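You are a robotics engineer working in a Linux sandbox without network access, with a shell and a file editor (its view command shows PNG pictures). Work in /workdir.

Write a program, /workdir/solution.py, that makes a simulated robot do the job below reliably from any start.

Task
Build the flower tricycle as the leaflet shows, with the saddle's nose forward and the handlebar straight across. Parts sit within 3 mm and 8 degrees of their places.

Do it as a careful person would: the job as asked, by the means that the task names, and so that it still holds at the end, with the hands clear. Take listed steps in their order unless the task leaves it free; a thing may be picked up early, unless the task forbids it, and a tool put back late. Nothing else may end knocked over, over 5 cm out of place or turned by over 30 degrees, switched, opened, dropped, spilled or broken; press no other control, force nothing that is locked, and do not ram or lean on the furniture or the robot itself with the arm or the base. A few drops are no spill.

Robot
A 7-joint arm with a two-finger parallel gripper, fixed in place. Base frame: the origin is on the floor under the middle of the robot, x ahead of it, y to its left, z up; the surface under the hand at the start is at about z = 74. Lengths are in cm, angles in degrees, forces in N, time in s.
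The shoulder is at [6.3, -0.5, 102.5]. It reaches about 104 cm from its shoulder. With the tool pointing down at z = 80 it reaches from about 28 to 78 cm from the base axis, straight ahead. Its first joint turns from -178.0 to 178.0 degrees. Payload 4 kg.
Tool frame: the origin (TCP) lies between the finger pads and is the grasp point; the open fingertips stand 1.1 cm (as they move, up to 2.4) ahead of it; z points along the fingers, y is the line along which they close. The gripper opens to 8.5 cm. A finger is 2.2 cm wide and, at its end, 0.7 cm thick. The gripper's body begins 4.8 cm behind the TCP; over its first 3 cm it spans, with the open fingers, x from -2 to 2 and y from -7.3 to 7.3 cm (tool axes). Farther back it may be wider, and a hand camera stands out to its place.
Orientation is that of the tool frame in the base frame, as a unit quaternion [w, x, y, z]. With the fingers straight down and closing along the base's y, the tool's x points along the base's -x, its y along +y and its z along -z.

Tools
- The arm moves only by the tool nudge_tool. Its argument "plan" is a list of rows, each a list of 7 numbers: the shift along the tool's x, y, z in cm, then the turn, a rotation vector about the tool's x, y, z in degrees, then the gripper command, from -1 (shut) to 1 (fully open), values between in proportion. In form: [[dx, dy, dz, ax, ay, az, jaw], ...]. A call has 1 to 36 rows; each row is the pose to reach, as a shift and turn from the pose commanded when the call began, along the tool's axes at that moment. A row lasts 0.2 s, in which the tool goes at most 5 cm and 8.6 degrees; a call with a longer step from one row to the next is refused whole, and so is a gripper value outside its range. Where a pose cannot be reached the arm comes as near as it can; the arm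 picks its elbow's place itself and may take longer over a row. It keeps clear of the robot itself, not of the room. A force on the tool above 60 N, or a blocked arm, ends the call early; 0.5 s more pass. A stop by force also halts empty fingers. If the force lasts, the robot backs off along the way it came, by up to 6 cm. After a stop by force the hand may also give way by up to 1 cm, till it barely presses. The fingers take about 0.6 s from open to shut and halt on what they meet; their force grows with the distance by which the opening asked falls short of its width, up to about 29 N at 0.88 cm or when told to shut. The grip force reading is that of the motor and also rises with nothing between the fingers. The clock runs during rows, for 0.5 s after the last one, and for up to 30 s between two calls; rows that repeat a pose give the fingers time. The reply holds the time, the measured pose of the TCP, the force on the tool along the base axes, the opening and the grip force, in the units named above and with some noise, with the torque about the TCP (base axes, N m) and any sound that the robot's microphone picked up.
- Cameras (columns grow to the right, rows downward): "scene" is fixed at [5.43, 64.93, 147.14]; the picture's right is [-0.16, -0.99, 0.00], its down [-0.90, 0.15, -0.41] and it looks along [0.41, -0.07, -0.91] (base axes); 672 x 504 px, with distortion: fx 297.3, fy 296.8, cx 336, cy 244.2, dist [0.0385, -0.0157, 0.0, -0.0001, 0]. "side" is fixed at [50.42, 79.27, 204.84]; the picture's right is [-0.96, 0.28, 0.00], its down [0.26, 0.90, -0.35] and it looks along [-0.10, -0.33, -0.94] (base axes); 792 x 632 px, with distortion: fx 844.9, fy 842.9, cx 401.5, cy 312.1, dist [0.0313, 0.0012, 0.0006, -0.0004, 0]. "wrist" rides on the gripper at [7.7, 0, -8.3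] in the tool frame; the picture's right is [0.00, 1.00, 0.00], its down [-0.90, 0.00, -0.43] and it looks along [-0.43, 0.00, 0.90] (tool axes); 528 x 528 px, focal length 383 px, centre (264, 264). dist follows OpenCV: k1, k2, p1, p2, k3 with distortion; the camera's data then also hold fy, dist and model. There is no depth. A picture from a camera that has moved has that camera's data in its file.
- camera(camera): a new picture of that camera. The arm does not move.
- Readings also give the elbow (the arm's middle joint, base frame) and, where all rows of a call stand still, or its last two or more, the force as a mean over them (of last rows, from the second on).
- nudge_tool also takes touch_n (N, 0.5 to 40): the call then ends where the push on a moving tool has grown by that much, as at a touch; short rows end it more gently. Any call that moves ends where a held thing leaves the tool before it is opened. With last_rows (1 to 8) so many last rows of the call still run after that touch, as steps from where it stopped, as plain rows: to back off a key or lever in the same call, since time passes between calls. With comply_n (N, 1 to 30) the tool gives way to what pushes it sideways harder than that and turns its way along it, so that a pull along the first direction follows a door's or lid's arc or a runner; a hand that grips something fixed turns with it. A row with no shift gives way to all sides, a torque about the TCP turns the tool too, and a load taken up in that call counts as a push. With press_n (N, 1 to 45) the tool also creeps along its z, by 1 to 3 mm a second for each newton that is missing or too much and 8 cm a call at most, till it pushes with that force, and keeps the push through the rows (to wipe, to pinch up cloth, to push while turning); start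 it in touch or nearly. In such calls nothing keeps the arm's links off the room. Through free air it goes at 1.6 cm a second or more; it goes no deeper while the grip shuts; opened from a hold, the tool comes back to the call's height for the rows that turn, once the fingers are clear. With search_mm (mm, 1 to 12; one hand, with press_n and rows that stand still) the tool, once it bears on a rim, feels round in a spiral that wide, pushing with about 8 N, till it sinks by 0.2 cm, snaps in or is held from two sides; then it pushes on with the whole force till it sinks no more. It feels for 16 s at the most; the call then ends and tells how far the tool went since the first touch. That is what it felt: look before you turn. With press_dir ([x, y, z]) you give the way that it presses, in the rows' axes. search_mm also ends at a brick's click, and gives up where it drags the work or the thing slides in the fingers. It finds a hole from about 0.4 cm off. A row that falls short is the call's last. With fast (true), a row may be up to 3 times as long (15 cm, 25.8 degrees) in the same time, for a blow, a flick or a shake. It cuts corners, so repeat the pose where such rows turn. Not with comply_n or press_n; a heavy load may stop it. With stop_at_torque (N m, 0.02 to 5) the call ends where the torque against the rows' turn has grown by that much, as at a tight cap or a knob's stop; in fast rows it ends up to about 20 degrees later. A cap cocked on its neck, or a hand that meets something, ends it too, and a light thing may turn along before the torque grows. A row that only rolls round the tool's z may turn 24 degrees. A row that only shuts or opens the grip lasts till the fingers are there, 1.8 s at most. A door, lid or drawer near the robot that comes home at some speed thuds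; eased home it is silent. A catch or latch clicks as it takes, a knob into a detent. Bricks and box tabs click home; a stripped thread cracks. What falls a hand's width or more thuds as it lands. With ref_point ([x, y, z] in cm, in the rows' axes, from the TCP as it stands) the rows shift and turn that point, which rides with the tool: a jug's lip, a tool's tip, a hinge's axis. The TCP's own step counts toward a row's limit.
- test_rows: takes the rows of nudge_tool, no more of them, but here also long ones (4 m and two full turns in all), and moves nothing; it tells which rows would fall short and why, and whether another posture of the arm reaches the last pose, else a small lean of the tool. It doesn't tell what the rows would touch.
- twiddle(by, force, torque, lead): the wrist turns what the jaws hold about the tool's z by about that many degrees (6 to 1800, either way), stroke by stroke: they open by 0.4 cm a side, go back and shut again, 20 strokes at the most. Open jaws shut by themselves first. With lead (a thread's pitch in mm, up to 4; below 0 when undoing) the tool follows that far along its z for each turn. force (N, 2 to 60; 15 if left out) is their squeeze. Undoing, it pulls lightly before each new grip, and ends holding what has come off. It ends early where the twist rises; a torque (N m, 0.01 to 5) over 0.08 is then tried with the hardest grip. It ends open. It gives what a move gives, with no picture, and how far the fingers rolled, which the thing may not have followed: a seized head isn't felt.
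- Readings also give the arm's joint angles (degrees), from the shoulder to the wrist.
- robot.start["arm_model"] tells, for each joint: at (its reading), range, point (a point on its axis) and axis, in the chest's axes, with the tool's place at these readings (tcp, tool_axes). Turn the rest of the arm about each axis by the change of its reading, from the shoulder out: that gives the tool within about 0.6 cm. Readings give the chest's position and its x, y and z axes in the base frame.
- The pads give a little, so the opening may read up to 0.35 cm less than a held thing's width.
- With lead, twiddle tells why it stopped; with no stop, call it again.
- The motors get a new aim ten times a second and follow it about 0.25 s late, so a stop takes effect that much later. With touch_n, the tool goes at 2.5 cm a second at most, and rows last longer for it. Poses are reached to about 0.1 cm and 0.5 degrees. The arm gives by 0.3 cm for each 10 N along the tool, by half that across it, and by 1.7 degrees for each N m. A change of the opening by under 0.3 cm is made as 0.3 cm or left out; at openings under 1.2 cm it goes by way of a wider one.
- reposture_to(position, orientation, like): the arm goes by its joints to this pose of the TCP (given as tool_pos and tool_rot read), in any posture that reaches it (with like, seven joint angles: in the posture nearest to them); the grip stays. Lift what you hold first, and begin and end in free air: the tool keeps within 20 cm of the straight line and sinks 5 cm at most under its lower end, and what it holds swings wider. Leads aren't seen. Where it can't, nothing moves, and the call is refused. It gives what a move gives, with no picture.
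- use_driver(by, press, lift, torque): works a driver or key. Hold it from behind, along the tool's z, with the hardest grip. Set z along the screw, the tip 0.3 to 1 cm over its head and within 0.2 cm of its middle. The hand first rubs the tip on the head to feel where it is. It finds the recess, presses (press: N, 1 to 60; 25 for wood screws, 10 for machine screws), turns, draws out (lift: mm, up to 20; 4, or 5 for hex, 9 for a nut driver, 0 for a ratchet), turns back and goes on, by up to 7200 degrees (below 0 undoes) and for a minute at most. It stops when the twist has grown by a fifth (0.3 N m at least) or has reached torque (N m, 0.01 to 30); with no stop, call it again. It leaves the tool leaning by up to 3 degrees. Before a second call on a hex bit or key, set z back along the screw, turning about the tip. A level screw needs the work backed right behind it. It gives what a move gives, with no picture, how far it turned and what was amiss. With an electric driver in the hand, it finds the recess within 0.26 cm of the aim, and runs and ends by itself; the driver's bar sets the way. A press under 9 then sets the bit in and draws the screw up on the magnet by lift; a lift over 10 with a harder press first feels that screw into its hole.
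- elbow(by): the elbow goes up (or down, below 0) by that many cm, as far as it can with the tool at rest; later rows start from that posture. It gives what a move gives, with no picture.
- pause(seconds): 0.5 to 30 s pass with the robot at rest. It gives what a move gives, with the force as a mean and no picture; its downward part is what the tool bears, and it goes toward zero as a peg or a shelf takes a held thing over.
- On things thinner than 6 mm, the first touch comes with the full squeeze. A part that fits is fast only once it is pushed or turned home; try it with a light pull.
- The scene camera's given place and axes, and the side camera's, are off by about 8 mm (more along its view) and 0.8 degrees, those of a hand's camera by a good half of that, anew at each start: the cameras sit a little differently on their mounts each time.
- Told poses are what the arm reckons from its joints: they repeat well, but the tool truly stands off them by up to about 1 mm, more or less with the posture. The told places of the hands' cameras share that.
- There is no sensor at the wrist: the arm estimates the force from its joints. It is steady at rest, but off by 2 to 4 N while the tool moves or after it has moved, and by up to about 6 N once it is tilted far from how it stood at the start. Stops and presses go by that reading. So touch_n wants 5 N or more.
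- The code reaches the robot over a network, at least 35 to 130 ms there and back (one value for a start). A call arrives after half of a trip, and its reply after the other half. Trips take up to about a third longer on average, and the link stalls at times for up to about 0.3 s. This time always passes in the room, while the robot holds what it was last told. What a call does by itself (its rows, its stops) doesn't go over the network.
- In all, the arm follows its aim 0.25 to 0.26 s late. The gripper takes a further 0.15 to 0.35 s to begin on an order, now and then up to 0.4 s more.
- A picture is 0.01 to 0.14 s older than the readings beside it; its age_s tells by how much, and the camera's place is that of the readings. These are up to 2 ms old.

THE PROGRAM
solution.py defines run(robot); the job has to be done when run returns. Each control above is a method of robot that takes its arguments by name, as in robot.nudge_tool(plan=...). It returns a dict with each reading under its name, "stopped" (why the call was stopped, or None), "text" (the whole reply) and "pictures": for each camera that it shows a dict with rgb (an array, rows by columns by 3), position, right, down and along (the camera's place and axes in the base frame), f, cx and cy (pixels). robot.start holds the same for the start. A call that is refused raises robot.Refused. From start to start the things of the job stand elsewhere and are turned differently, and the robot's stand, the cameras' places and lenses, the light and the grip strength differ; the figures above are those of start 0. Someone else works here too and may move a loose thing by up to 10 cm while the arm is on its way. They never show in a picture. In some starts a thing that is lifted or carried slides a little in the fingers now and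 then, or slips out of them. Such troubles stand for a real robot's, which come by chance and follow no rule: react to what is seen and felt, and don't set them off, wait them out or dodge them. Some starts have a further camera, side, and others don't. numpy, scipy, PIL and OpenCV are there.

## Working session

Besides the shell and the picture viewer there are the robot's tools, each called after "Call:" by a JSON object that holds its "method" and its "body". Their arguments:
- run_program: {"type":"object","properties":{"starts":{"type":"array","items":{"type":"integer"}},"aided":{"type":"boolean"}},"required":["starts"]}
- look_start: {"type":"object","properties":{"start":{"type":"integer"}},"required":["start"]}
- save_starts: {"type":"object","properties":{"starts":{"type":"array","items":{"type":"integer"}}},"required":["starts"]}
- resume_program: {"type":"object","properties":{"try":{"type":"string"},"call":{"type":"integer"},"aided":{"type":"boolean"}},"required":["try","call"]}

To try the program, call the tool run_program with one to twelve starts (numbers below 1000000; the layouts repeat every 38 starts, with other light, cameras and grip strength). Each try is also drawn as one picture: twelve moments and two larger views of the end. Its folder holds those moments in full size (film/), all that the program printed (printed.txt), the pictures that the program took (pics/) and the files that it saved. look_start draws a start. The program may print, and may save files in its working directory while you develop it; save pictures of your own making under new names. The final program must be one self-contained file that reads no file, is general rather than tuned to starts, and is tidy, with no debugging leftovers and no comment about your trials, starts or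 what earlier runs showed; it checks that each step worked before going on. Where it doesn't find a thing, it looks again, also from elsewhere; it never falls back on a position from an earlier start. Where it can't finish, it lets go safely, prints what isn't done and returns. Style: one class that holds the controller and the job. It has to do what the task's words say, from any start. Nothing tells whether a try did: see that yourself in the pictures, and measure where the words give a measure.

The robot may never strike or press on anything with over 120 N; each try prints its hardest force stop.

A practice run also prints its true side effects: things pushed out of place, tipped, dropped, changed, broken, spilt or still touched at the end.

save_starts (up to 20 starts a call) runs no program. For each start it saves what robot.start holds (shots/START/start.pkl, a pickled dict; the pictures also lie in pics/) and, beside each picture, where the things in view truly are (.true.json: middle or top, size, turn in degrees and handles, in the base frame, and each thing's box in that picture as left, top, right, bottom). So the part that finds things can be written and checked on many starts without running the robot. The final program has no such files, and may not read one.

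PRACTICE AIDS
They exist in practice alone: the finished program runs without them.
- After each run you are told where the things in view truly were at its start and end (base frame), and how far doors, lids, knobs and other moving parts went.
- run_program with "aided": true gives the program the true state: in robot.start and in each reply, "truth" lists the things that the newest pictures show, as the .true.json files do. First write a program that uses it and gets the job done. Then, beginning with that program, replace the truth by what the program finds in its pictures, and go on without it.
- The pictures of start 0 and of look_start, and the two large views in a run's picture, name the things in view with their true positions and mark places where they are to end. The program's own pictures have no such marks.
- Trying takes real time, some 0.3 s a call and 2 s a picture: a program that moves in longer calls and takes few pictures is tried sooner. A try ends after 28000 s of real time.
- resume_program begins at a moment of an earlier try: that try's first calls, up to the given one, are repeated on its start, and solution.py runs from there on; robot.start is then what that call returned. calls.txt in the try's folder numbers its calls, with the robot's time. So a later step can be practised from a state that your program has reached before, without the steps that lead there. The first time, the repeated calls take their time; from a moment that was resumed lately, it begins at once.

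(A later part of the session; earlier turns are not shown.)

```bash
cd /workdir; wc -l dev/*.py | tail -40; cat dev/make.sh; sed -n 1,330p dev/job.py
```

```text
    37 dev/label.py
    14 dev/label2.py
    13 dev/mkframes.py
    19 dev/mkgrips.py
   247 dev/models.py
    14 dev/mont.py
    25 dev/palette.py
   148 dev/plan.py
    11 dev/resume.py
     7 dev/t1.py
    14 dev/t10.py
    10 dev/t11.py
     8 dev/t12.py
     5 dev/t13.py
    12 dev/t14.py
    19 dev/t15.py
    13 dev/t16.py
    22 dev/t17.py
    25 dev/t18.py
    11 dev/t19.py
     9 dev/t2.py
    13 dev/t20.py
    20 dev/t21.py
    16 dev/t22.py
    14 dev/t23.py
     7 dev/t3.py
     2 dev/t4.py
    31 dev/t5.py
    38 dev/t6.py
    17 dev/t7.py
    12 dev/t8.py
    14 dev/t8b.py
    10 dev/t9.py
    34 dev/train.py
     8 dev/v.py
   297 dev/vision.py
    97 dev/wrap.py
    77 dev/wrap_r.py
     9 dev/z.py
  3647 total
cd /workdir/dev; cat geo.py kin.py models.py palette.py vision.py plan.py job.py ${1:-wrap.py} > ../solution.py; python3 -m py_compile ../solution.py; rm -rf ../__pycache__; wc -l ../solution.py


# ---------------------------------------------------------------- the job

OPEN, LET_GO = 8.5, 0.9  # the widest opening; how much the jaws open to let go
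BITE, SOFT_BITE = 1.0, 0.6  # how far under a part's width the jaws are sent; paper and wicker bear less
DETOUR, AWKWARD = 2.0, 11.0  # costs: of taking a part anew; of a plan that calls for a look at other ways
SLACK = 0.11  # how much closer to things the hand may come once it is under way than it was planned to
SHOVE = 5.0  # how far a part that can't be gripped is pushed
HEADROOM = 19.0  # over the table: above the finished tricycle
BY_THE_MAST = 76  # the bearing from which on a raised arm has to bend round the robot's mast
CARRYING = 3.5  # how high a held part passes over what is under it
STOCK = {'leaflet': 1, 'frame': 1, 'block': 1, 'holder': 1, 'handlebar': 1, 'wheel': 3, 'rack': 1, 'axle': 1, 'rest': 1,
         'rose': 2, 'pin': 2, 'saddle': 1}
# How far a thing may be from where it is expected: three shifts and three turns.
RESTING, TUMBLED = (1, 1, 0.05, 0.7, 0.7, 15), (1, 1, 1, 12, 12, 15)
GRIPPED, SLIPPED = (0.06, 0.1, 0.06, 3, 2.5, 3), (0.35, 0.1, 0.35, 3, 10, 3)


class Stuck(Exception):
    """A step can't be done in the way that it was tried."""


class Unavailable(Stuck):
    """A part is nowhere to be seen, or can't be got at."""


class TricycleBuilder:
    """Moves the arm, keeps a model of what is on the table, and builds the tricycle."""

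    def __init__(self, robot):
        picture = robot.start['pictures']['wrist']
        self.robot, self.arm, self.kit, self.steps = robot, arm_of(robot.start), make_kit(), make_steps()
        self.parking = make_slot('head tube', None, HEAD, Z, -Z, 2.0)
        self.slots = [*self.steps, self.parking]
        self.note(robot.start)
        self.opening = OPEN
        self.mount = pose(CAMERA_PLACE, self.tool[:3, :3].T @ camera_pose(picture)[:3, :3])
        self.camera_offsets, self.correction = [], np.eye(4)
        self.table, self.table_outline = 74.0, None
        self.table_tone = np.median(table_tones(picture['rgb']), 0)
        self.things, self.held, self.tried, self.spurned = [], None, None, []
        self.stand = np.vstack([circle(60) * radius + Z * z for radius, z in STAND])

    # ------------------------------------------------------------ moving

    def note(self, reply, aim=None):
        """Takes over the readings. The hand scatters a little about the pose commanded, which rows count from."""
        self.tool, self.joints = tool_of(reply), np.array(reply['joint angles'])
        self.width, self.squeeze = reply['width'], reply['grasp_force']
        arrived = aim is not None and not reply['stopped'] and (np.array(gap(aim, self.tool)) < (0.35, 1.5)).all()
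        self.aim = between(aim, self.tool, 0.2) if arrived else self.tool
        return reply['stopped']

    def move(self, *stops, pace=3.5, settle=1, **options):
        """Goes through the poses on straight lines, at pace cm a row; tells why it was stopped, if it was."""
        path, last = [], self.aim
        for stop in stops:
            distance, swing = gap(last, stop)
            count = max(1, math.ceil(distance / pace), math.ceil(swing / 7))
            path += [between(last, stop, k / count) for k in range(1, count + 1)]
            last = stop
        path += [last] * settle
        for first in range(0, len(path), 36):
            steps = [inverse(self.aim) @ T for T in path[first:first + 36]]
            rows = [[*map(float, (*step[:3, 3], *turn_of(step))), 2 * self.opening / OPEN - 1] for step in steps]
            stopped = self.note(self.robot.nudge_tool(plan=rows, **options), None if 'press_n' in options else self.aim @ steps[-1])
            if stopped:
                return stopped
        return None

    def glide(self, *stops, pace=3.5):
        """A move through free air, which has to arrive."""
        stopped = self.move(*stops, pace=pace)
        self.check_held()
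        distance, swing = gap(self.tool, stops[-1])
        if distance > 0.6 or swing > 3:
            raise Stuck(f'the hand did not get where it was sent ({stopped})')

    def set_jaws(self, opening):
        self.opening = min(max(opening, 0), OPEN)
        self.move(self.aim, settle=2)

    def check_held(self):
        if self.held and self.width < self.opening + 0.2:
            part, self.held = self.held, None
            part.pose, part.lost, part.doubtful = self.tool @ part.grip, True, True
            raise Stuck(f'the {part.kind} left the fingers')

    def load_at(self, tool):
        """Points of what the hand holds."""
        return apply(tool @ self.held.grip, self.held.body.cloud[::3]) if self.held else np.zeros((0, 3))

    def raised(self, tool, hanging=0.0):
        """The pose, lifted till the hand and its load pass over everything but the leaflet."""
        lowest = min(height_of(tool, OPEN - SPARE), height_of(tool, 0.0) - hanging, self.load_at(tool)[:, 2].min(initial=np.inf))
        return self.in_reach(shifted(tool, Z * max(0, self.table + HEADROOM - lowest)))

    def in_reach(self, tool, spare=1.5):
        """The pose, moved on its level as far as the arm needs to hold it."""
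        wrist = tool[:3, 3] - self.arm.hand * tool[:3, 2] - self.arm.shoulder
        near, far = np.sqrt(np.maximum(np.square([29, self.arm.upper + self.arm.fore - spare]) - wrist[2] ** 2, 0))
        out = math.hypot(*wrist[:2])
        return shifted(tool, unit(wrist * [1, 1, 0]) * np.clip(np.clip(out, near, far) - out, -7, 7))

    def obstacles(self, *spared):
        clouds = [apply(t.pose, t.body.cloud) for t in self.things
                  if not (t.lost or t is self.held or any(t is other for other in spared))]
        return np.vstack([self.stand, *clouds])

    def is_clear(self, poses, margin, cloud):
        """Whether the hand and its load keep this far from the table and the cloud at each of the poses."""
        boxes, tree = hand_boxes(*[min(self.width, OPEN)] * 2), cKDTree(cloud)
        for T in poses:
            load = self.load_at(T)
            if (min(apply(T, corners_of(boxes))[:, 2].min(), load[:, 2].min(initial=np.inf)) < self.table + margin
                    or room_for(boxes, T, cloud).min() < margin
                    or tree.query(load, distance_upper_bound=margin + 0.2)[0].min(initial=np.inf) < np.inf):
                return False
        return True

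    def lines_clear(self, stops, margin):
        poses = [between(A, B, share) for A, B in zip(stops, stops[1:])
                 for share in np.linspace(0, 1, 2 + int(gap(A, B)[0] / 1.5))]
        return self.is_clear(poses, margin, self.obstacles())

    def swing_clear(self, first, last, cloud):
        """Whether the joints can turn evenly from one posture to the other."""
        shares = np.linspace(0, 1, 3 + int(np.abs(last - first).max() / 5))
        poses = [tool_at(self.arm, first + share * (last - first))[0] for share in shares]
        places = np.array([T[:3, 3] for T in poses])
        bulge = np.linalg.norm(places - places[0] - shares[:, None] * (places[-1] - places[0]), axis=1).max()
        sag = min(places[0, 2], places[-1, 2]) - places[:, 2].min()
        return bulge < 16 and sag < 3.5 and self.is_clear(poses[1:-1], 1.5, cloud)

    def swing_to(self, target, joints):
        x, y, z, w = Rotation.from_matrix(target[:3, :3]).as_quat().tolist()
        reply = self.robot.reposture_to(position=target[:3, 3].tolist(), orientation=[w, x, y, z], like=joints.tolist())
        stopped = self.note(reply, target)
        self.check_held()
        if gap(self.tool, target)[0] > 1.5:
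            raise Stuck(f'the arm stopped on its way ({stopped})')

    def lift_elbow(self):
        """The arm lets its elbow sink while the hand turns; this brings it back up."""
        posture = best_posture(self.arm, [self.aim])
        sunk = tool_at(self.arm, posture[1][0])[1][2] - tool_at(self.arm, self.joints)[1][2] if posture else 0
        if sunk > 3:
            with contextlib.suppress(self.robot.Refused):
                self.note(self.robot.elbow(by=float(sunk)), self.aim)

    def rise(self):
        above = self.raised(self.aim)
        if above[2, 3] > self.tool[2, 3] + 0.5:
            self.move(above, settle=0)
            self.check_held()

    def travel(self, target, joints=None):
        """Takes the hand by the joints to a pose high over the table, by way of higher postures where needed."""
        if joints is None:
            posture = best_posture(self.arm, [target])
            if posture is None:
                raise Stuck('a pose is out of reach')
            joints = posture[1][0]
        self.rise()
        cloud = self.obstacles()
        for route in range(5):
            now = self.joints
            if gap(self.tool, target)[0] < 0.3 and np.abs(now - joints).max() < 5:
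                return
            middle = (now + joints) / 2
            folded = [np.array([bearing(tool_at(self.arm, q)[0][:3, 3] - self.arm.shoulder), 15, 0, 75, q[4] / 2, 75, q[6]])
                      for q in (now, middle, joints)]
            stops = [[], [middle], [middle - [0, 12, 0, 0, 0, 0, 0]], folded[1:2], folded][route]
            if route < 4 and not all(self.swing_clear(a, b, cloud) for a, b in zip([now, *stops], [*stops, joints])):
                continue
            try:
                for stop in stops:
                    self.swing_to(tool_at(self.arm, stop)[0], stop)
                self.swing_to(target, joints)
                return
            except self.robot.Refused:
                self.lift_elbow()
        raise Stuck('the arm found no way to a pose')

    def low_way(self, target, joints):
        """The straight way to a pose, or to over it, no higher than the things under it call for; or None."""
        change, relief = joints - self.joints, relief_of(self.obstacles(), self.table)
        if joints[5] * self.joints[5] < 0 or abs(change[4]) > 100 or any(thing.lost for thing in self.things):
            return None
        hand, path, heights = points_in(hand_boxes(self.held.width, self.held.width)), [], []
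        for share in np.linspace(0, 1, 3 + int(max(gap(self.tool, target)[0] / 1.5, np.abs(change).max() / 5))):
            T = pose(between(self.tool, target, share)[:3, 3], tool_at(self.arm, self.joints + share * change)[0][:3, :3])
            points = np.vstack([apply(T, hand) - 2 * Z, self.load_at(T) - CARRYING * Z])
            lift = (relief[cells_of(points)] - points[:, 2]).max()
            path.append(T)
            heights.append(T[2, 3] + (lift if 0 < share < 1 else max(lift, 0)))
        ramps = 1.8 * np.maximum(np.abs(np.arange(len(path)) - np.arange(len(path))[:, None]) - 1, 0)
        path = [shifted(T, Z * (height - T[2, 3])) for T, height in zip(path, (heights - ramps).max(1))]
        if max(heights) > self.table + HEADROOM + 14 or any(gap(T, self.in_reach(T, 0.7))[0] > 0.1 for T in path):
            return None
        return path

    # ------------------------------------------------------------ looking

    def snapshot(self):
        picture = self.robot.camera(camera='wrist')['pictures']['wrist']
        if not self.things:
            self.camera_offsets.append(picture['position'] - apply(self.tool, CAMERA_PLACE))
        return picture, self.width

    def view_from(self, picture, width):
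        view = view_of(picture, self.table_tone)
        view.told = shifted(view.camera, -np.mean(self.camera_offsets, 0))
        view.camera, view.tool = view.told @ self.correction, view.told @ inverse(self.mount)
        fingers = finger_shape(min(width, OPEN))
        view.blockers, view.free = [(fingers, view.tool)], cover(view, [(fingers, view.tool)])
        around = [(body, inverse(view.tool) @ T) for body, T in view.blockers + self.others(None)]
        view.in_hand = altered(view, camera=self.mount @ self.correction, blockers=around)
        if self.held:
            view.blockers = view.blockers + [(self.held.body, view.tool @ self.held.grip)]
            view.free = cover(view, view.blockers)
        return view

    def look(self):
        view = self.view_from(*self.snapshot())
        self.tool = view.tool
        return view

    def look_at(self, point, distance, yaw=0, lean=8, slant=0):
        """Brings the camera over a point, looking outward by lean and toward the hand's side by slant."""
        outward = unit(point * [1, 1, 0])
        sight = unit(outward * math.tan(math.radians(lean)) - turn(Z * yaw) @ outward * math.tan(math.radians(slant)) - Z)
        camera = pose(point - distance * sight, axes_from(sight, turn(Z * (yaw - 90)) @ outward) @ turn(-6 * X))
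        self.travel(self.raised(camera @ inverse(self.mount)))

    def sweep(self, radius, lean, shift=0):
        """Takes pictures from high up, turning to both sides till the table ends."""
        first, shots = bearing(self.tool[:3, 3]) + shift, []
        for sense in (1, -1):
            for way in [first + sense * 27 * k for k in range(int(sense < 0), 4) if first + sense * 27 * k < BY_THE_MAST]:
                try:
                    self.look_at(heading(way) * radius + Z * self.table, 56, lean=lean)
                except Stuck:
                    break
                shots.append(self.snapshot())
                if len(table_tones(shots[-1][0]['rgb'][:, ::sense][:, :110])) < 400:
                    break
        return shots

    def measure_table(self, views):
        points = []
        for view in views:
            mask = cv2.morphologyEx(np.uint8(view.colours['table'] > 200), cv2.MORPH_OPEN, np.ones((21, 21)))
            points += [on_level(view, pixel, self.table)[:2]
                       for contour in cv2.findContours(mask, cv2.RETR_EXTERNAL, cv2.CHAIN_APPROX_SIMPLE)[0]
                       if cv2.contourArea(contour) > 4000 for pixel in cv2.convexHull(contour)[:, 0]]
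        self.table_outline = cv2.convexHull(np.float32(points))

    def inside_table(self, point):
        return cv2.pointPolygonTest(self.table_outline, (float(point[0]), float(point[1])), True)

    def others(self, thing):
        return [(t.body, t.pose) for t in self.things if not (t is thing or t is self.held or t.lost)]

    def all_of(self, kind):
        return [thing for thing in self.things if thing.kind == kind]

    @property
    def frame(self):
        return self.all_of('frame')[0]

    def floors_at(self, point):
        """The heights of the level tops that a part near this point may lie on."""
        tops = [(t, height) for kind, height in (('block', BLOCK_TOP), ('frame', BOARD)) for t in self.all_of(kind)]
        return [self.table] + [self.table + height for t, height in tops
                               if (np.abs(apply(inverse(t.pose), point)[:2]) < t.body.corners[:, :2].max(0)).all()]

    def judge(self, body, T, views, spread, others, reaches=(4, 3, 2)):
        """Fits a pose to the views, and rates it by its edges and colours: from 0 to 1, and by how much it explains."""
        found = fit(body, T, views, spread, reaches, others)
        found.share, found.colour = likeness(body, found.pose, views[-1], others)
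        found.quality = found.colour * found.agreement * min(1, 0.2 + 1.2 * found.share)
        found.weight = evidence(body, found.pose, views, np.zeros((1, 3)))[0] * (0.3 + found.agreement)
        return found

    def seeds_of(self, thing, view):
        """The pixels at which the view has about enough of the thing's key colours that no known thing accounts for."""
        body, seeds = thing.body, []
        lookalikes = [(altered(b, pieces=[p for p in b.pieces if p.colour != 'walnut']), T) for b, T in self.others(thing)
                      if 'print' in b.keys or set(body.keys) & {p.colour for p in b.pieces}]
        for patch in patches_of(view, body.keys, view.free * cover(view, lookalikes), self.scale_of(view)):
            far = np.linalg.norm(on_level(view, patch.mean(0), self.table) - view.camera[:3, 3])
            size = len(patch) * (far / view.focal) ** 2 / body.key_area
            seeds += [pixel for count in range(1, STOCK[thing.kind] + 1) if 0.25 + 0.7 * (count - 1) < size / count < 5
                      for pixel in middles_of(patch, count)]
        return seeds

    def scale_of(self, view):
        return view.focal / (view.camera[2, 3] - self.table)

    def search(self, thing, view, more_views=(), fallen=False):
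        """The poses in which the view shows something like this thing, best first; more views tell the height.

        A fallen part may lie in none of its usual rests."""
        body, others, found = thing.body, self.others(thing), []
        reach = int(np.clip(body.radius * self.scale_of(view) / 12, 3, 9))
        reaches = reach, (reach + 2) // 2, 2
        for pixel in self.seeds_of(thing, view):
            place = on_level(view, pixel, self.table + 1.5)
            if self.inside_table(place) < (-25 if thing.kind == 'leaflet' else -3):
                continue
            views = [v for v in more_views if v is not view and inside(v, pixels_of(v, place), 0)][-2:] + [view]
            floors = self.floors_at(place) if body.is_part else [self.table]
            rivals = [(self.judge(body, T, views, RESTING, others, reaches), 1.08 if rest is body.rests[0] else 1)
                      for T, rest in match(body, floors, view, pixel, views, 6 if thing.kind == 'leaflet' else 2)]
            if fallen and len(views) > 1 and all(rival.quality < 0.6 for rival, _ in rivals):
                rivals += [(self.judge(body, T, views, TUMBLED, others, reaches), 0.9)
                           for T in match_tumbled(body, self.table, pixel, views)]
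            found += [max(rivals, key=lambda r: r[0].weight * r[1])[0]] if rivals else []
        places = [apply(T, b.middle) for b, T in others if b is body]
        found = [f for f in found if f.quality > 0.22 and (not body.is_part or self.inside_table(f.pose[:3, 3]) > 0.5)
                 and all(np.linalg.norm(apply(f.pose, body.middle) - p) > 0.6 * body.radius for p in places)]
        return sorted(found, key=lambda f: -f.quality)

    def set_pose(self, thing, T):
        """Notes where a thing is; what is mounted on it goes along."""
        for slot in self.slots if thing.kind == 'frame' else ():
            if slot.part and slot.part is not self.held:
                slot.part.pose = T @ inverse(thing.pose) @ slot.part.pose
```

```bash
cd /workdir; sed -n 330,720p dev/job.py
```

```text
                slot.part.pose = T @ inverse(thing.pose) @ slot.part.pose
        thing.pose, thing.lost = T, False
        self.orient_rest()

    def orient_rest(self):
        """The rest's outline is the same from both ends; the axle that lies on it tells which is which."""
        rest, axle = self.all_of('rest')[0], self.all_of('axle')[0]
        if not (rest.lost or axle.lost) and gap(rest.pose, axle.pose)[0] < 3.5 and rest.pose[:3, 0] @ axle.pose[:3, 2] < 0:
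            rest.pose = rest.pose @ pose(rotation=180 * Z)

    def find_lost(self, views, kinds=STOCK, fallen=False):
        """Looks in the views for each thing whose place isn't known."""
        for kind in kinds:
            lost = [thing for thing in self.all_of(kind) if thing.lost]
            found = [f for view in views if lost for f in self.search(lost[0], view, views, fallen and lost[0].body.is_part)]
            found.sort(key=lambda f: -f.quality)
            for thing in lost:
                if found:
                    self.set_pose(thing, found[0].pose)
                    place = apply(thing.pose, thing.body.middle)
                    found = [f for f in found
                             if np.linalg.norm(apply(f.pose, thing.body.middle) - place) > 0.8 * thing.body.radius]

    def slot_of(self, thing):
        return next((slot for slot in self.slots if slot.part is thing), None)

    def keep_track(self, view, *spared):
        """Checks that the loose things in view are still in their places, and finds those that were moved."""
        for thing in self.things:
            if thing.lost or thing is self.held or self.slot_of(thing) or any(thing is other for other in spared):
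                continue
            others = self.others(thing)
            if likeness(thing.body, thing.pose, view, others)[0] < (0.25 if thing.kind == 'frame' else 0.6):
                continue
            here = self.judge(thing.body, thing.pose, [view], RESTING, others)
            if here.colour * here.agreement < 0.4:
                found = self.search(thing, view)
                if found and found[0].quality > here.quality + 0.1:
                    self.set_pose(thing, nearest_alike(thing.body, found[0].pose, thing.pose))
                elif here.colour < 0.25:
                    thing.lost = True
        self.find_lost([view])

    def calibrate(self):
        """Measures how the camera truly sits, from the frame seen from three sides and from the fingers."""
        frame, sightings, strips = self.frame, [], []
        for yaw, opening in ((0, 6.0), (-70, 4.5), (70, 3.2), (-35, 4.5), (35, 4.5), (0, 4.5)):
            try:
                self.look_at(apply(frame.pose, frame.body.middle), 33, yaw, lean=-5)
            except Stuck:
                continue
            self.set_jaws(opening)
            view = self.look()
            strips += find_strips(view.in_hand, opening)
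            found = self.search(frame, view)
            if not found:
                continue
            seen = fit(frame.body, found[0].pose, [view], (2, 2, 2, 2, 2, 2), (8, 5, 3, 2, 2))
            if seen.agreement > 0.5:
                self.set_pose(frame, seen.pose)
                sightings.append((view, seen))
            if len(sightings) >= 3 and strips and self.solve_mount(frame, sightings[-3:], strips):
                return
        raise Stuck('the camera could not be checked on the frame')

    def solve_mount(self, frame, sightings, strips):
        """Finds the camera's correction and the frame's pose, and so the table's height, that explain all views."""
        def unpack(x):
            return pose(x[:3], x[3:6]), pose(x[6:9], Z * x[9])

        def misfits(x):
            correction, T = unpack(x)
            rows = [x[:6] / 0.7, [(x[8] - self.table) / 0.3]]
            rows += [(apply(self.mount @ correction, seen) - known) / 0.04 for seen, known in strips]
            for view, seen in sightings:
                off = difference(frame.body, view.camera @ inverse(view.told @ correction) @ T, seen.pose)
                rows.append(np.linalg.solve(np.linalg.cholesky(seen.covariance + np.eye(6) * 0.025 ** 2), off))
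            return np.concatenate(rows)

        solved = least_squares(misfits, [0] * 6 + [*frame.pose[:3, 3], bearing(frame.pose[:3, 0])])
        if solved.cost > 25:
            return False
        self.correction, frame.pose = unpack(solved.x)
        self.table = frame.pose[2, 3]
        return True

    def survey(self):
        """Finds the table and everything on it, and checks the camera."""
        shots = self.sweep(66, 16)
        self.table_tone = np.median(np.concatenate([table_tones(picture['rgb']) for picture, _ in shots]), 0)
        self.things = [SimpleNamespace(kind=kind, body=self.kit[kind], pose=None, lost=True, doubtful=False)
                       for kind, count in STOCK.items() for _ in range(count)]
        views = [self.view_from(*shot) for shot in shots]
        self.measure_table(views)
        self.find_lost(views, ['leaflet', 'frame'])
        self.recover(['leaflet', 'frame'])
        self.calibrate()
        self.all_of('leaflet')[0].lost = True
        self.find_lost([self.view_from(*shot) for shot in shots])
        self.recover()

    def recover(self, kinds=STOCK):
        """Looks again for what is missing: where it was last, then all over the table from other places."""
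        def missing():
            return [thing for thing in self.things if thing.lost and thing.kind in kinds]
        if missing() and not self.held:
            self.set_jaws(OPEN)
        for thing in missing():
            if thing.lost and thing.pose is not None:
                place = thing.pose[:3, 3] * [1, 1, 0]
                self.look_at(place + Z * self.table, 45, lean=max(8, np.linalg.norm(place) - 58))
                self.keep_track(self.look())
            if thing.lost and thing.doubtful:
                self.examine(thing)
        for radius, lean, shift, fallen in ((76, 22, 13, False), (50, 8, -7, True), (66, 16, 0, True)):
            if missing():
                self.find_lost([self.view_from(*shot) for shot in self.sweep(radius, lean, shift)], kinds, fallen)

    def settled(self, body, T):
        """The pose in the nearest rest, if it is about one."""
        for rest in body.rests:
            for floor in self.floors_at(T[:3, 3]):
                up = T[:3, :3] @ rest.up
                if body.round and abs(rest.up[2]) < 0.99:
                    up = T[:3, :3] @ [*np.hypot(*rest.up[:2]) * unit(T[2, :2]), rest.up[2]]
                level = turned(body, T, unit(np.cross(up, Z)) * angle(up, Z))
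                drop = level[2, 3] - floor - rest.pose[2, 3]
                if angle(up, Z) < 6 and abs(drop) < 0.3:
                    return shifted(level, -drop * Z)
        return None

    def in_the_open(self, part):
        """Whether the part is too far from all other things to lie or lean on them."""
        own = apply(part.pose, part.body.cloud)[:, :2]
        return cKDTree(self.obstacles(part)[:, :2]).query(own[::3])[0].min() > 2

    def dragged(self, frame, unmoved, view):
        """The fit of the frame a little way off, if that explains the view clearly better than the unmoved one."""
        body, others, sideways = frame.body, self.others(frame), frame.pose[:3, 1]
        starts = [shifted(frame.pose, by * sideways) for by in (-0.8, -0.4, 0, 0.4, 0.8)]
        rivals = [fit(body, T, [view], RESTING, (16, 10, 6, 4), others, expected=frame.pose) for T in starts]
        best = self.judge(body, max(rivals, key=lambda f: f.support).pose, [view], RESTING, others, (5, 3, 2, 2))
        return best if best.support > 1.1 * unmoved.support and best.colour > 0.9 * unmoved.colour else None

    def locate(self, thing, views, focus=None):
        """Measures a loose thing in the newest view, helped by the older ones that agree with it."""
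        body, others = thing.body, self.others(thing)
        start = self.settled(body, thing.pose)
        found = self.judge(body, thing.pose if start is None else start, views[-1:], RESTING, others, (8, 5, 3, 2, 2))
        if found.share < 0.03:
            return
        if not body.is_part:
            found = self.dragged(thing, found, views[-1]) or found
        if body.is_part or found.colour * found.agreement < 0.4:
            rivals = [f for f in self.search(thing, views[-1], views) if gap(f.pose, thing.pose)[0] < 14]
            rival = max(rivals, key=lambda f: f.quality - gap(f.pose, thing.pose)[0] / 50, default=found)
            found = rival if rival.quality > found.quality + 0.03 else found
        if found.colour * found.agreement < 0.2:
            thing.lost = True
            raise Stuck(f'the {thing.kind} is not where it was')
        start = self.settled(body, found.pose)
        fits = [fit(body, found.pose, views[k:], RESTING, (4, 3, 2, 2), others, focus, start) for k in range(len(views))]
        if body.is_part and len(views) > 1 and not (start is not None and self.in_the_open(thing)):
            free = fit(body, found.pose, views, TUMBLED, (6, 4, 3, 2, 2), others)
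            if free.agreement > 1.35 * fits[0].agreement and self.settled(body, free.pose) is None:
                fits[0] = free
        self.set_pose(thing, nearest_alike(body, best_agreeing(body, fits, views[-1], others).pose, thing.pose))

    def locate_mounted(self, slot, views):
        """Measures a part in its slot, in which it can slide and spin; tells whether any view shows it there."""
        part, others = slot.part, self.others(slot.part)
        way, axis = self.frame.pose[:3, :3] @ slot.way, part.pose[:3, 2]
        spread = np.diag(np.square([0.08] * 3 + [3] * 3))
        spread[:3, :3] += np.outer(way, way) * 0.5 ** 2
        spread[3:, 3:] += np.outer(axis, axis) * 8 ** 2
        seat = self.nearest_seat(slot, part.pose)
        expected = shifted(seat, way * min(0, (part.pose - seat)[:3, 3] @ way))
        fits = [fit(part.body, T, views, spread, (8, 5, 3, 2, 2), others, expected=prior)
                for T, prior in ((seat, seat), (expected, expected), (part.pose, expected))]
        found = max(fits, key=lambda f: f.agreement)
        sights = [likeness(part.body, found.pose, view, others) for view in views]
        if found.agreement < 0.2 or not any(share > 0.1 and colour > 0.25 for share, colour in sights):
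            return False
        part.pose, slot.checked = found.pose, True
        return True

    def inspect(self, slots, views=()):
        """Measures the frame and these slots' parts, looking from more sides while one of them isn't seen."""
        views, unseen = list(views), slots
        for yaw in [None] * bool(views) + [-80, 80, 0, 150]:
            if yaw is not None:
                place = apply(self.frame.pose, np.mean([slot.seat[:3, 3] for slot in unseen], 0))
                try:
                    self.look_at(place, 30, yaw, lean=max(0, np.linalg.norm(place[:2]) - 60), slant=25)
                except Stuck:
                    continue
                views.append(self.look())
            self.locate(self.frame, views)
            if yaw is None or len(views) > 1:
                unseen = [slot for slot in unseen if not self.locate_mounted(slot, views)]
            if not unseen:
                return
        for slot in unseen:
            print(f'The {slot.name} is not in its place')
            slot.part.lost, slot.part.doubtful, slot.part = True, True, None

    def examine(self, part):
        """Looks closely and from three sides for a part that may lie any way, and at what lies round it."""
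        views, place = [], apply(part.pose, part.body.middle) * [1, 1, 0] + Z * (self.table + 2)
        part.lost = True
        for yaw in (-80, 0, 80):
            with contextlib.suppress(Stuck):
                self.look_at(place, 30, yaw, lean=max(0, np.linalg.norm(place[:2]) - 60), slant=18)
                self.set_jaws(OPEN)
                views.append(self.look())
                self.keep_track(views[-1])
                if (not part.lost and self.in_the_open(part)
                        and self.judge(part.body, part.pose, views[-1:], RESTING, self.others(part)).quality > 0.5):
                    break
                part.lost = True
        self.find_lost(views, [part.kind], fallen=True)
        part.doubtful = part.lost

    def sits_right(self, slot):
        if not (slot.part and slot.checked):
            return False
        seat, way = self.nearest_seat(slot, slot.part.pose), self.frame.pose[:3, :3] @ slot.way
        off, twist = (slot.part.pose - seat)[:3, 3], turn_of(inverse(seat) @ slot.part.pose)
        return (np.linalg.norm(np.cross(off, way)) < 0.27 and abs(off @ way) < (0.5 if slot.upright else 0.25)
                and np.linalg.norm(twist[:2]) < 10 and abs(twist[2]) < 5.5)

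    def measure_grip(self, views):
        """Measures how the held part sits in the fingers; it may have slid or turned between the pads."""
        part = self.held
        body, seen = part.body, [view.in_hand for view in views]
        if body.soft:
            body = squeezed(body, part.grip[1, :3], min(1, self.width / part.width))
        firm = fit(body, part.grip, seen[-1:], GRIPPED, (5, 3, 2, 2), expected=part.first_grip)
        slides, fall = lattice(10, Z, X) * body.radius / 14, np.r_[self.tool[2, :3] * [1, 0, 1], 0, 0, 0]
        slid = shifted(part.grip, slides[evidence(body, part.grip, seen[-1:], slides).argmax()])
        spread = np.diag(np.square(SLIPPED)) + np.outer(fall, fall) * body.radius
        loose = max([fit(body, T, seen[-1:], spread, (8, 5, 3, 2, 2), expected=part.grip)
                     for T in (part.grip, slid, climb(body, slid, seen[-1:], body.radius / 20, 10, (Z, X))[1])],
                    key=lambda f: f.support * f.agreement)
        if loose.support > (1.06 if part.kind == 'wheel' else 1.18) * firm.support + 3 and loose.agreement > firm.agreement:
            part.first_grip, firm = loose.pose, loose
        part.grip = best_agreeing(body, [fit(body, firm.pose, seen[k:], GRIPPED, (3, 2, 2), expected=part.first_grip)
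                                         for k in range(len(seen))], seen[-1]).pose

    # ------------------------------------------------------------ planning

    def lookout(self, tool, point, hanging=0.0):
        """The pose, raised, and turned about the closing axis till the camera has the point well in view."""
        for _ in range(2):
            _, down, along = apply(inverse(self.raised(tool, hanging) @ self.mount), point)
            off = math.degrees(math.atan2(down, along))
            tool = tool @ pose(rotation=Y * (np.clip(off, -15, 12) - off))
        return self.raised(tool, hanging)

    def way_to_grasp(self, tool):
        """The poses on the way to a grasp: high up and to one side, close by, and there."""
        side = -4 if tool[:3, 1] @ tool[:3, 3] > 0 else 4
        return [self.lookout(tool @ pose((0, side, -4)), tool[:3, 3]), tool @ pose((0, 0, -5)), tool]

    def way_to_seat(self, tool, target):
        """The poses on the way to a seat: high up, close by, at its mouth, and home."""
        mouth = shifted(tool, -target.way * (target.stroke + 0.35))
        before = self.in_reach(shifted(mouth, 3 * Z - 2 * target.way), 0.7)
        return [self.lookout(before, tool[:3, 3] - 2 * Z, 4), before, mouth, tool]

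    def crowding_at_grasp(self, body, T, grasp, width, cloud, slack=0.0):
        wide, tool = min(width + SPARE, OPEN), T @ grasp
        if (room_for(swept(hand_boxes(wide, wide), -5 * Z), grasp, body.cloud).min() < 0.2
                or room_for(hand_boxes(width + 0.3, wide), grasp, body.cloud).min() < 0.03):
            return np.inf
        high, near, _ = self.way_to_grasp(tool)
        return crowding(cloud, [(swept(hand_boxes(width, wide), -5 * Z), tool),
                                *[(hand_boxes(width, width), shifted(tool, Z * lift)) for lift in (3, 8, 15)],
                                *[(hand_boxes(wide, OPEN), between(near, high, share)) for share in (0.5, 1)]], slack)

    def crowding_at_seat(self, tool, width, target, cloud, slack):
        cost = crowding(cloud, [(swept(hand_boxes(width, min(width + LET_GO, OPEN)), -5 * Z), tool)], slack)
        if cost == np.inf:
            return cost
        high, before, mouth, _ = self.way_to_seat(tool, target)
        places = [(tool + mouth) / 2, mouth, (mouth + before) / 2, *[between(before, high, k / 3) for k in range(4)]]
        mounted = [(s.part.body, s.part.pose) for s in self.steps if s.part and s is not target.slot]
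        sight = SimpleNamespace(camera=mouth @ self.mount, blockers=mounted)
        unseen = not unblocked(sight, target.goals[:1, :3, 3] - 0.35 * target.way, [], 0)[0]
        return max(cost, crowding(cloud, [(hand_boxes(width, width), T) for T in places], slack)) + 2 * unseen

    def posture_cost(self, stops):
        posture = best_posture(self.arm, stops)
        spurned = sum(distance < 4 and swing < 25 for distance, swing in (gap(stops[-1], T) for T in self.spurned))
        return np.inf if posture is None else posture[0] + 5 * spurned

    def plan(self, part, target, limit, lying=None):
        """The cheapest grasp and goal with which the part gets to the target, or None if all cost over the limit.

        With lying, the plan is for the part as it would be at that pose."""
        body, cloud, held = part.body, self.obstacles(part), part is self.held and lying is None
        T = levelled(body, part.pose if lying is None else lying)
        known, best = {}, None

        def once(memory, key, compute, *arguments):
            if key not in memory:
                memory[key] = compute(*arguments)
            return memory[key]

        def picking(grasp, width):
            yield once(known, key_of(grasp[:3, :3]), lambda: self.posture_cost(self.way_to_grasp(T @ grasp)))
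            yield self.crowding_at_grasp(body, T, grasp, width, cloud)

        def placing(tool, width):
            yield once(known, (width, key_of(tool)), self.crowding_at_seat, tool, width, target, cloud, SLACK * held)
            yield once(target.known, key_of(tool[:3, :3]), lambda: self.posture_cost(self.way_to_seat(tool, target)))

        pinches = body.is_part and not target.slot
        beside_wheel = target.slot and target.slot.kind == 'pin'
        for cost, grasp, width in [(0, inverse(part.grip), part.width)] if held else grasps_of(body, T, self.table, pinches):
            if cost > limit:
                break
            tools = target.goals @ grasp
            tilts = target.costs + tilt_cost(tools, width, self.table) * (4 if beside_wheel else 1)
            if target.slot and part.kind == 'rose':
                tilts += blindness(grasp, target.stroke)
            if not held:
                tilts += carrying_cost(T @ grasp, tools)
                cost = add_up(cost, picking(grasp, width), limit - tilts.min())
            for k in tilts.argsort():
                total = add_up(cost + tilts[k], placing(tools[k], width), limit)
                if total < limit:
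                    best = SimpleNamespace(cost=total, part=part, lying=T, grasp=grasp, width=width, target=target,
                                           goal=target.goals[k])
                    limit = total - 0.1
        return best

    def seat_of(self, slot):
        """The target for a slot's part, where the frame now is."""
        parks = slot is self.parking
        goals = self.frame.pose @ slot.seat @ np.array(SPINS if parks else self.kit[slot.kind].alike)
        return SimpleNamespace(slot=slot, goals=goals, costs=DETOUR * parks, way=self.frame.pose[:3, :3] @ slot.way,
                               stroke=slot.stroke, known={})

    def nearest_seat(self, slot, T):
        """Of the poses in which a part sits right in the slot, the one turned least from T."""
        seat = self.frame.pose @ slot.seat
        if slot is self.parking:
            return pose(seat[:3, 3], axes_from(seat[:3, 2], T[:3, 0]))
        return nearest_alike(self.kit[slot.kind], seat, T)

    def routes_to(self, slot):
        """Where a slot's part may go: to its seat, or into the empty head tube, to be taken anew from above."""
        parks = slot.kind in ('pin', 'saddle') and not self.parking.part
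        return [self.seat_of(goal) for goal in [self.parking] * parks + [slot]]

    def best_plan(self, parts, targets, limit, lying=None):
        best = None
        for target, part in itertools.product(targets, parts):
            best = self.plan(part, target, best.cost if best else limit, lying) or best
        return best

    def free_spot(self, part):
        """A place on the bare table, in easy reach, with room round it, and best not beyond the frame."""
        taken, frame = cKDTree(self.obstacles(part)[:, :2]), apply(self.frame.pose, self.frame.body.middle)[:2]
        start = (self.tool if part is self.held else part.pose)[:2, 3]

        def merit(spot):
            passing = np.linalg.norm(np.linspace(start, spot, 12) - frame, axis=1).min()
            room = min(taken.query(spot)[0], 2 * self.inside_table(spot) - 14)
            return (min(room, 6 + room / 3, 10) + 0.15 * min(passing, 14)
                    - 0.15 * abs(np.linalg.norm(spot) - 54) - 0.06 * np.linalg.norm(spot - start))

        spots = [heading(way)[:2] * radius for radius in range(44, 69, 4) for way in range(-90, 180, 4)]
        return np.array([*max(spots, key=merit), self.table])

    def aside_of(self, part):
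        """The target for putting a part down so that it can be taken better for its slot."""
        slot = next(step for step in self.steps if step.kind == part.kind and not step.part)
        spot, routes, body, goals, costs = self.free_spot(part), self.routes_to(slot), part.body, [], []
        for rest in body.rests:
            for yaw in range(0, 360, 60) if rest.handy else ():
                T = pose(spot, Z * (bearing(spot) + yaw)) @ rest.pose
                onward = self.best_plan([part], routes, AWKWARD, T)
                goals += [T @ same for same in body.alike]
                costs += [0.6 * onward.cost if onward else 2 * AWKWARD] * len(body.alike)
        return SimpleNamespace(slot=None, goals=np.array(goals), costs=DETOUR + np.array(costs), way=-Z, stroke=0.3, known={})

    def loose_parts(self, kind):
        return [part for part in self.all_of(kind) if not part.lost and not any(step.part is part for step in self.steps)]
```

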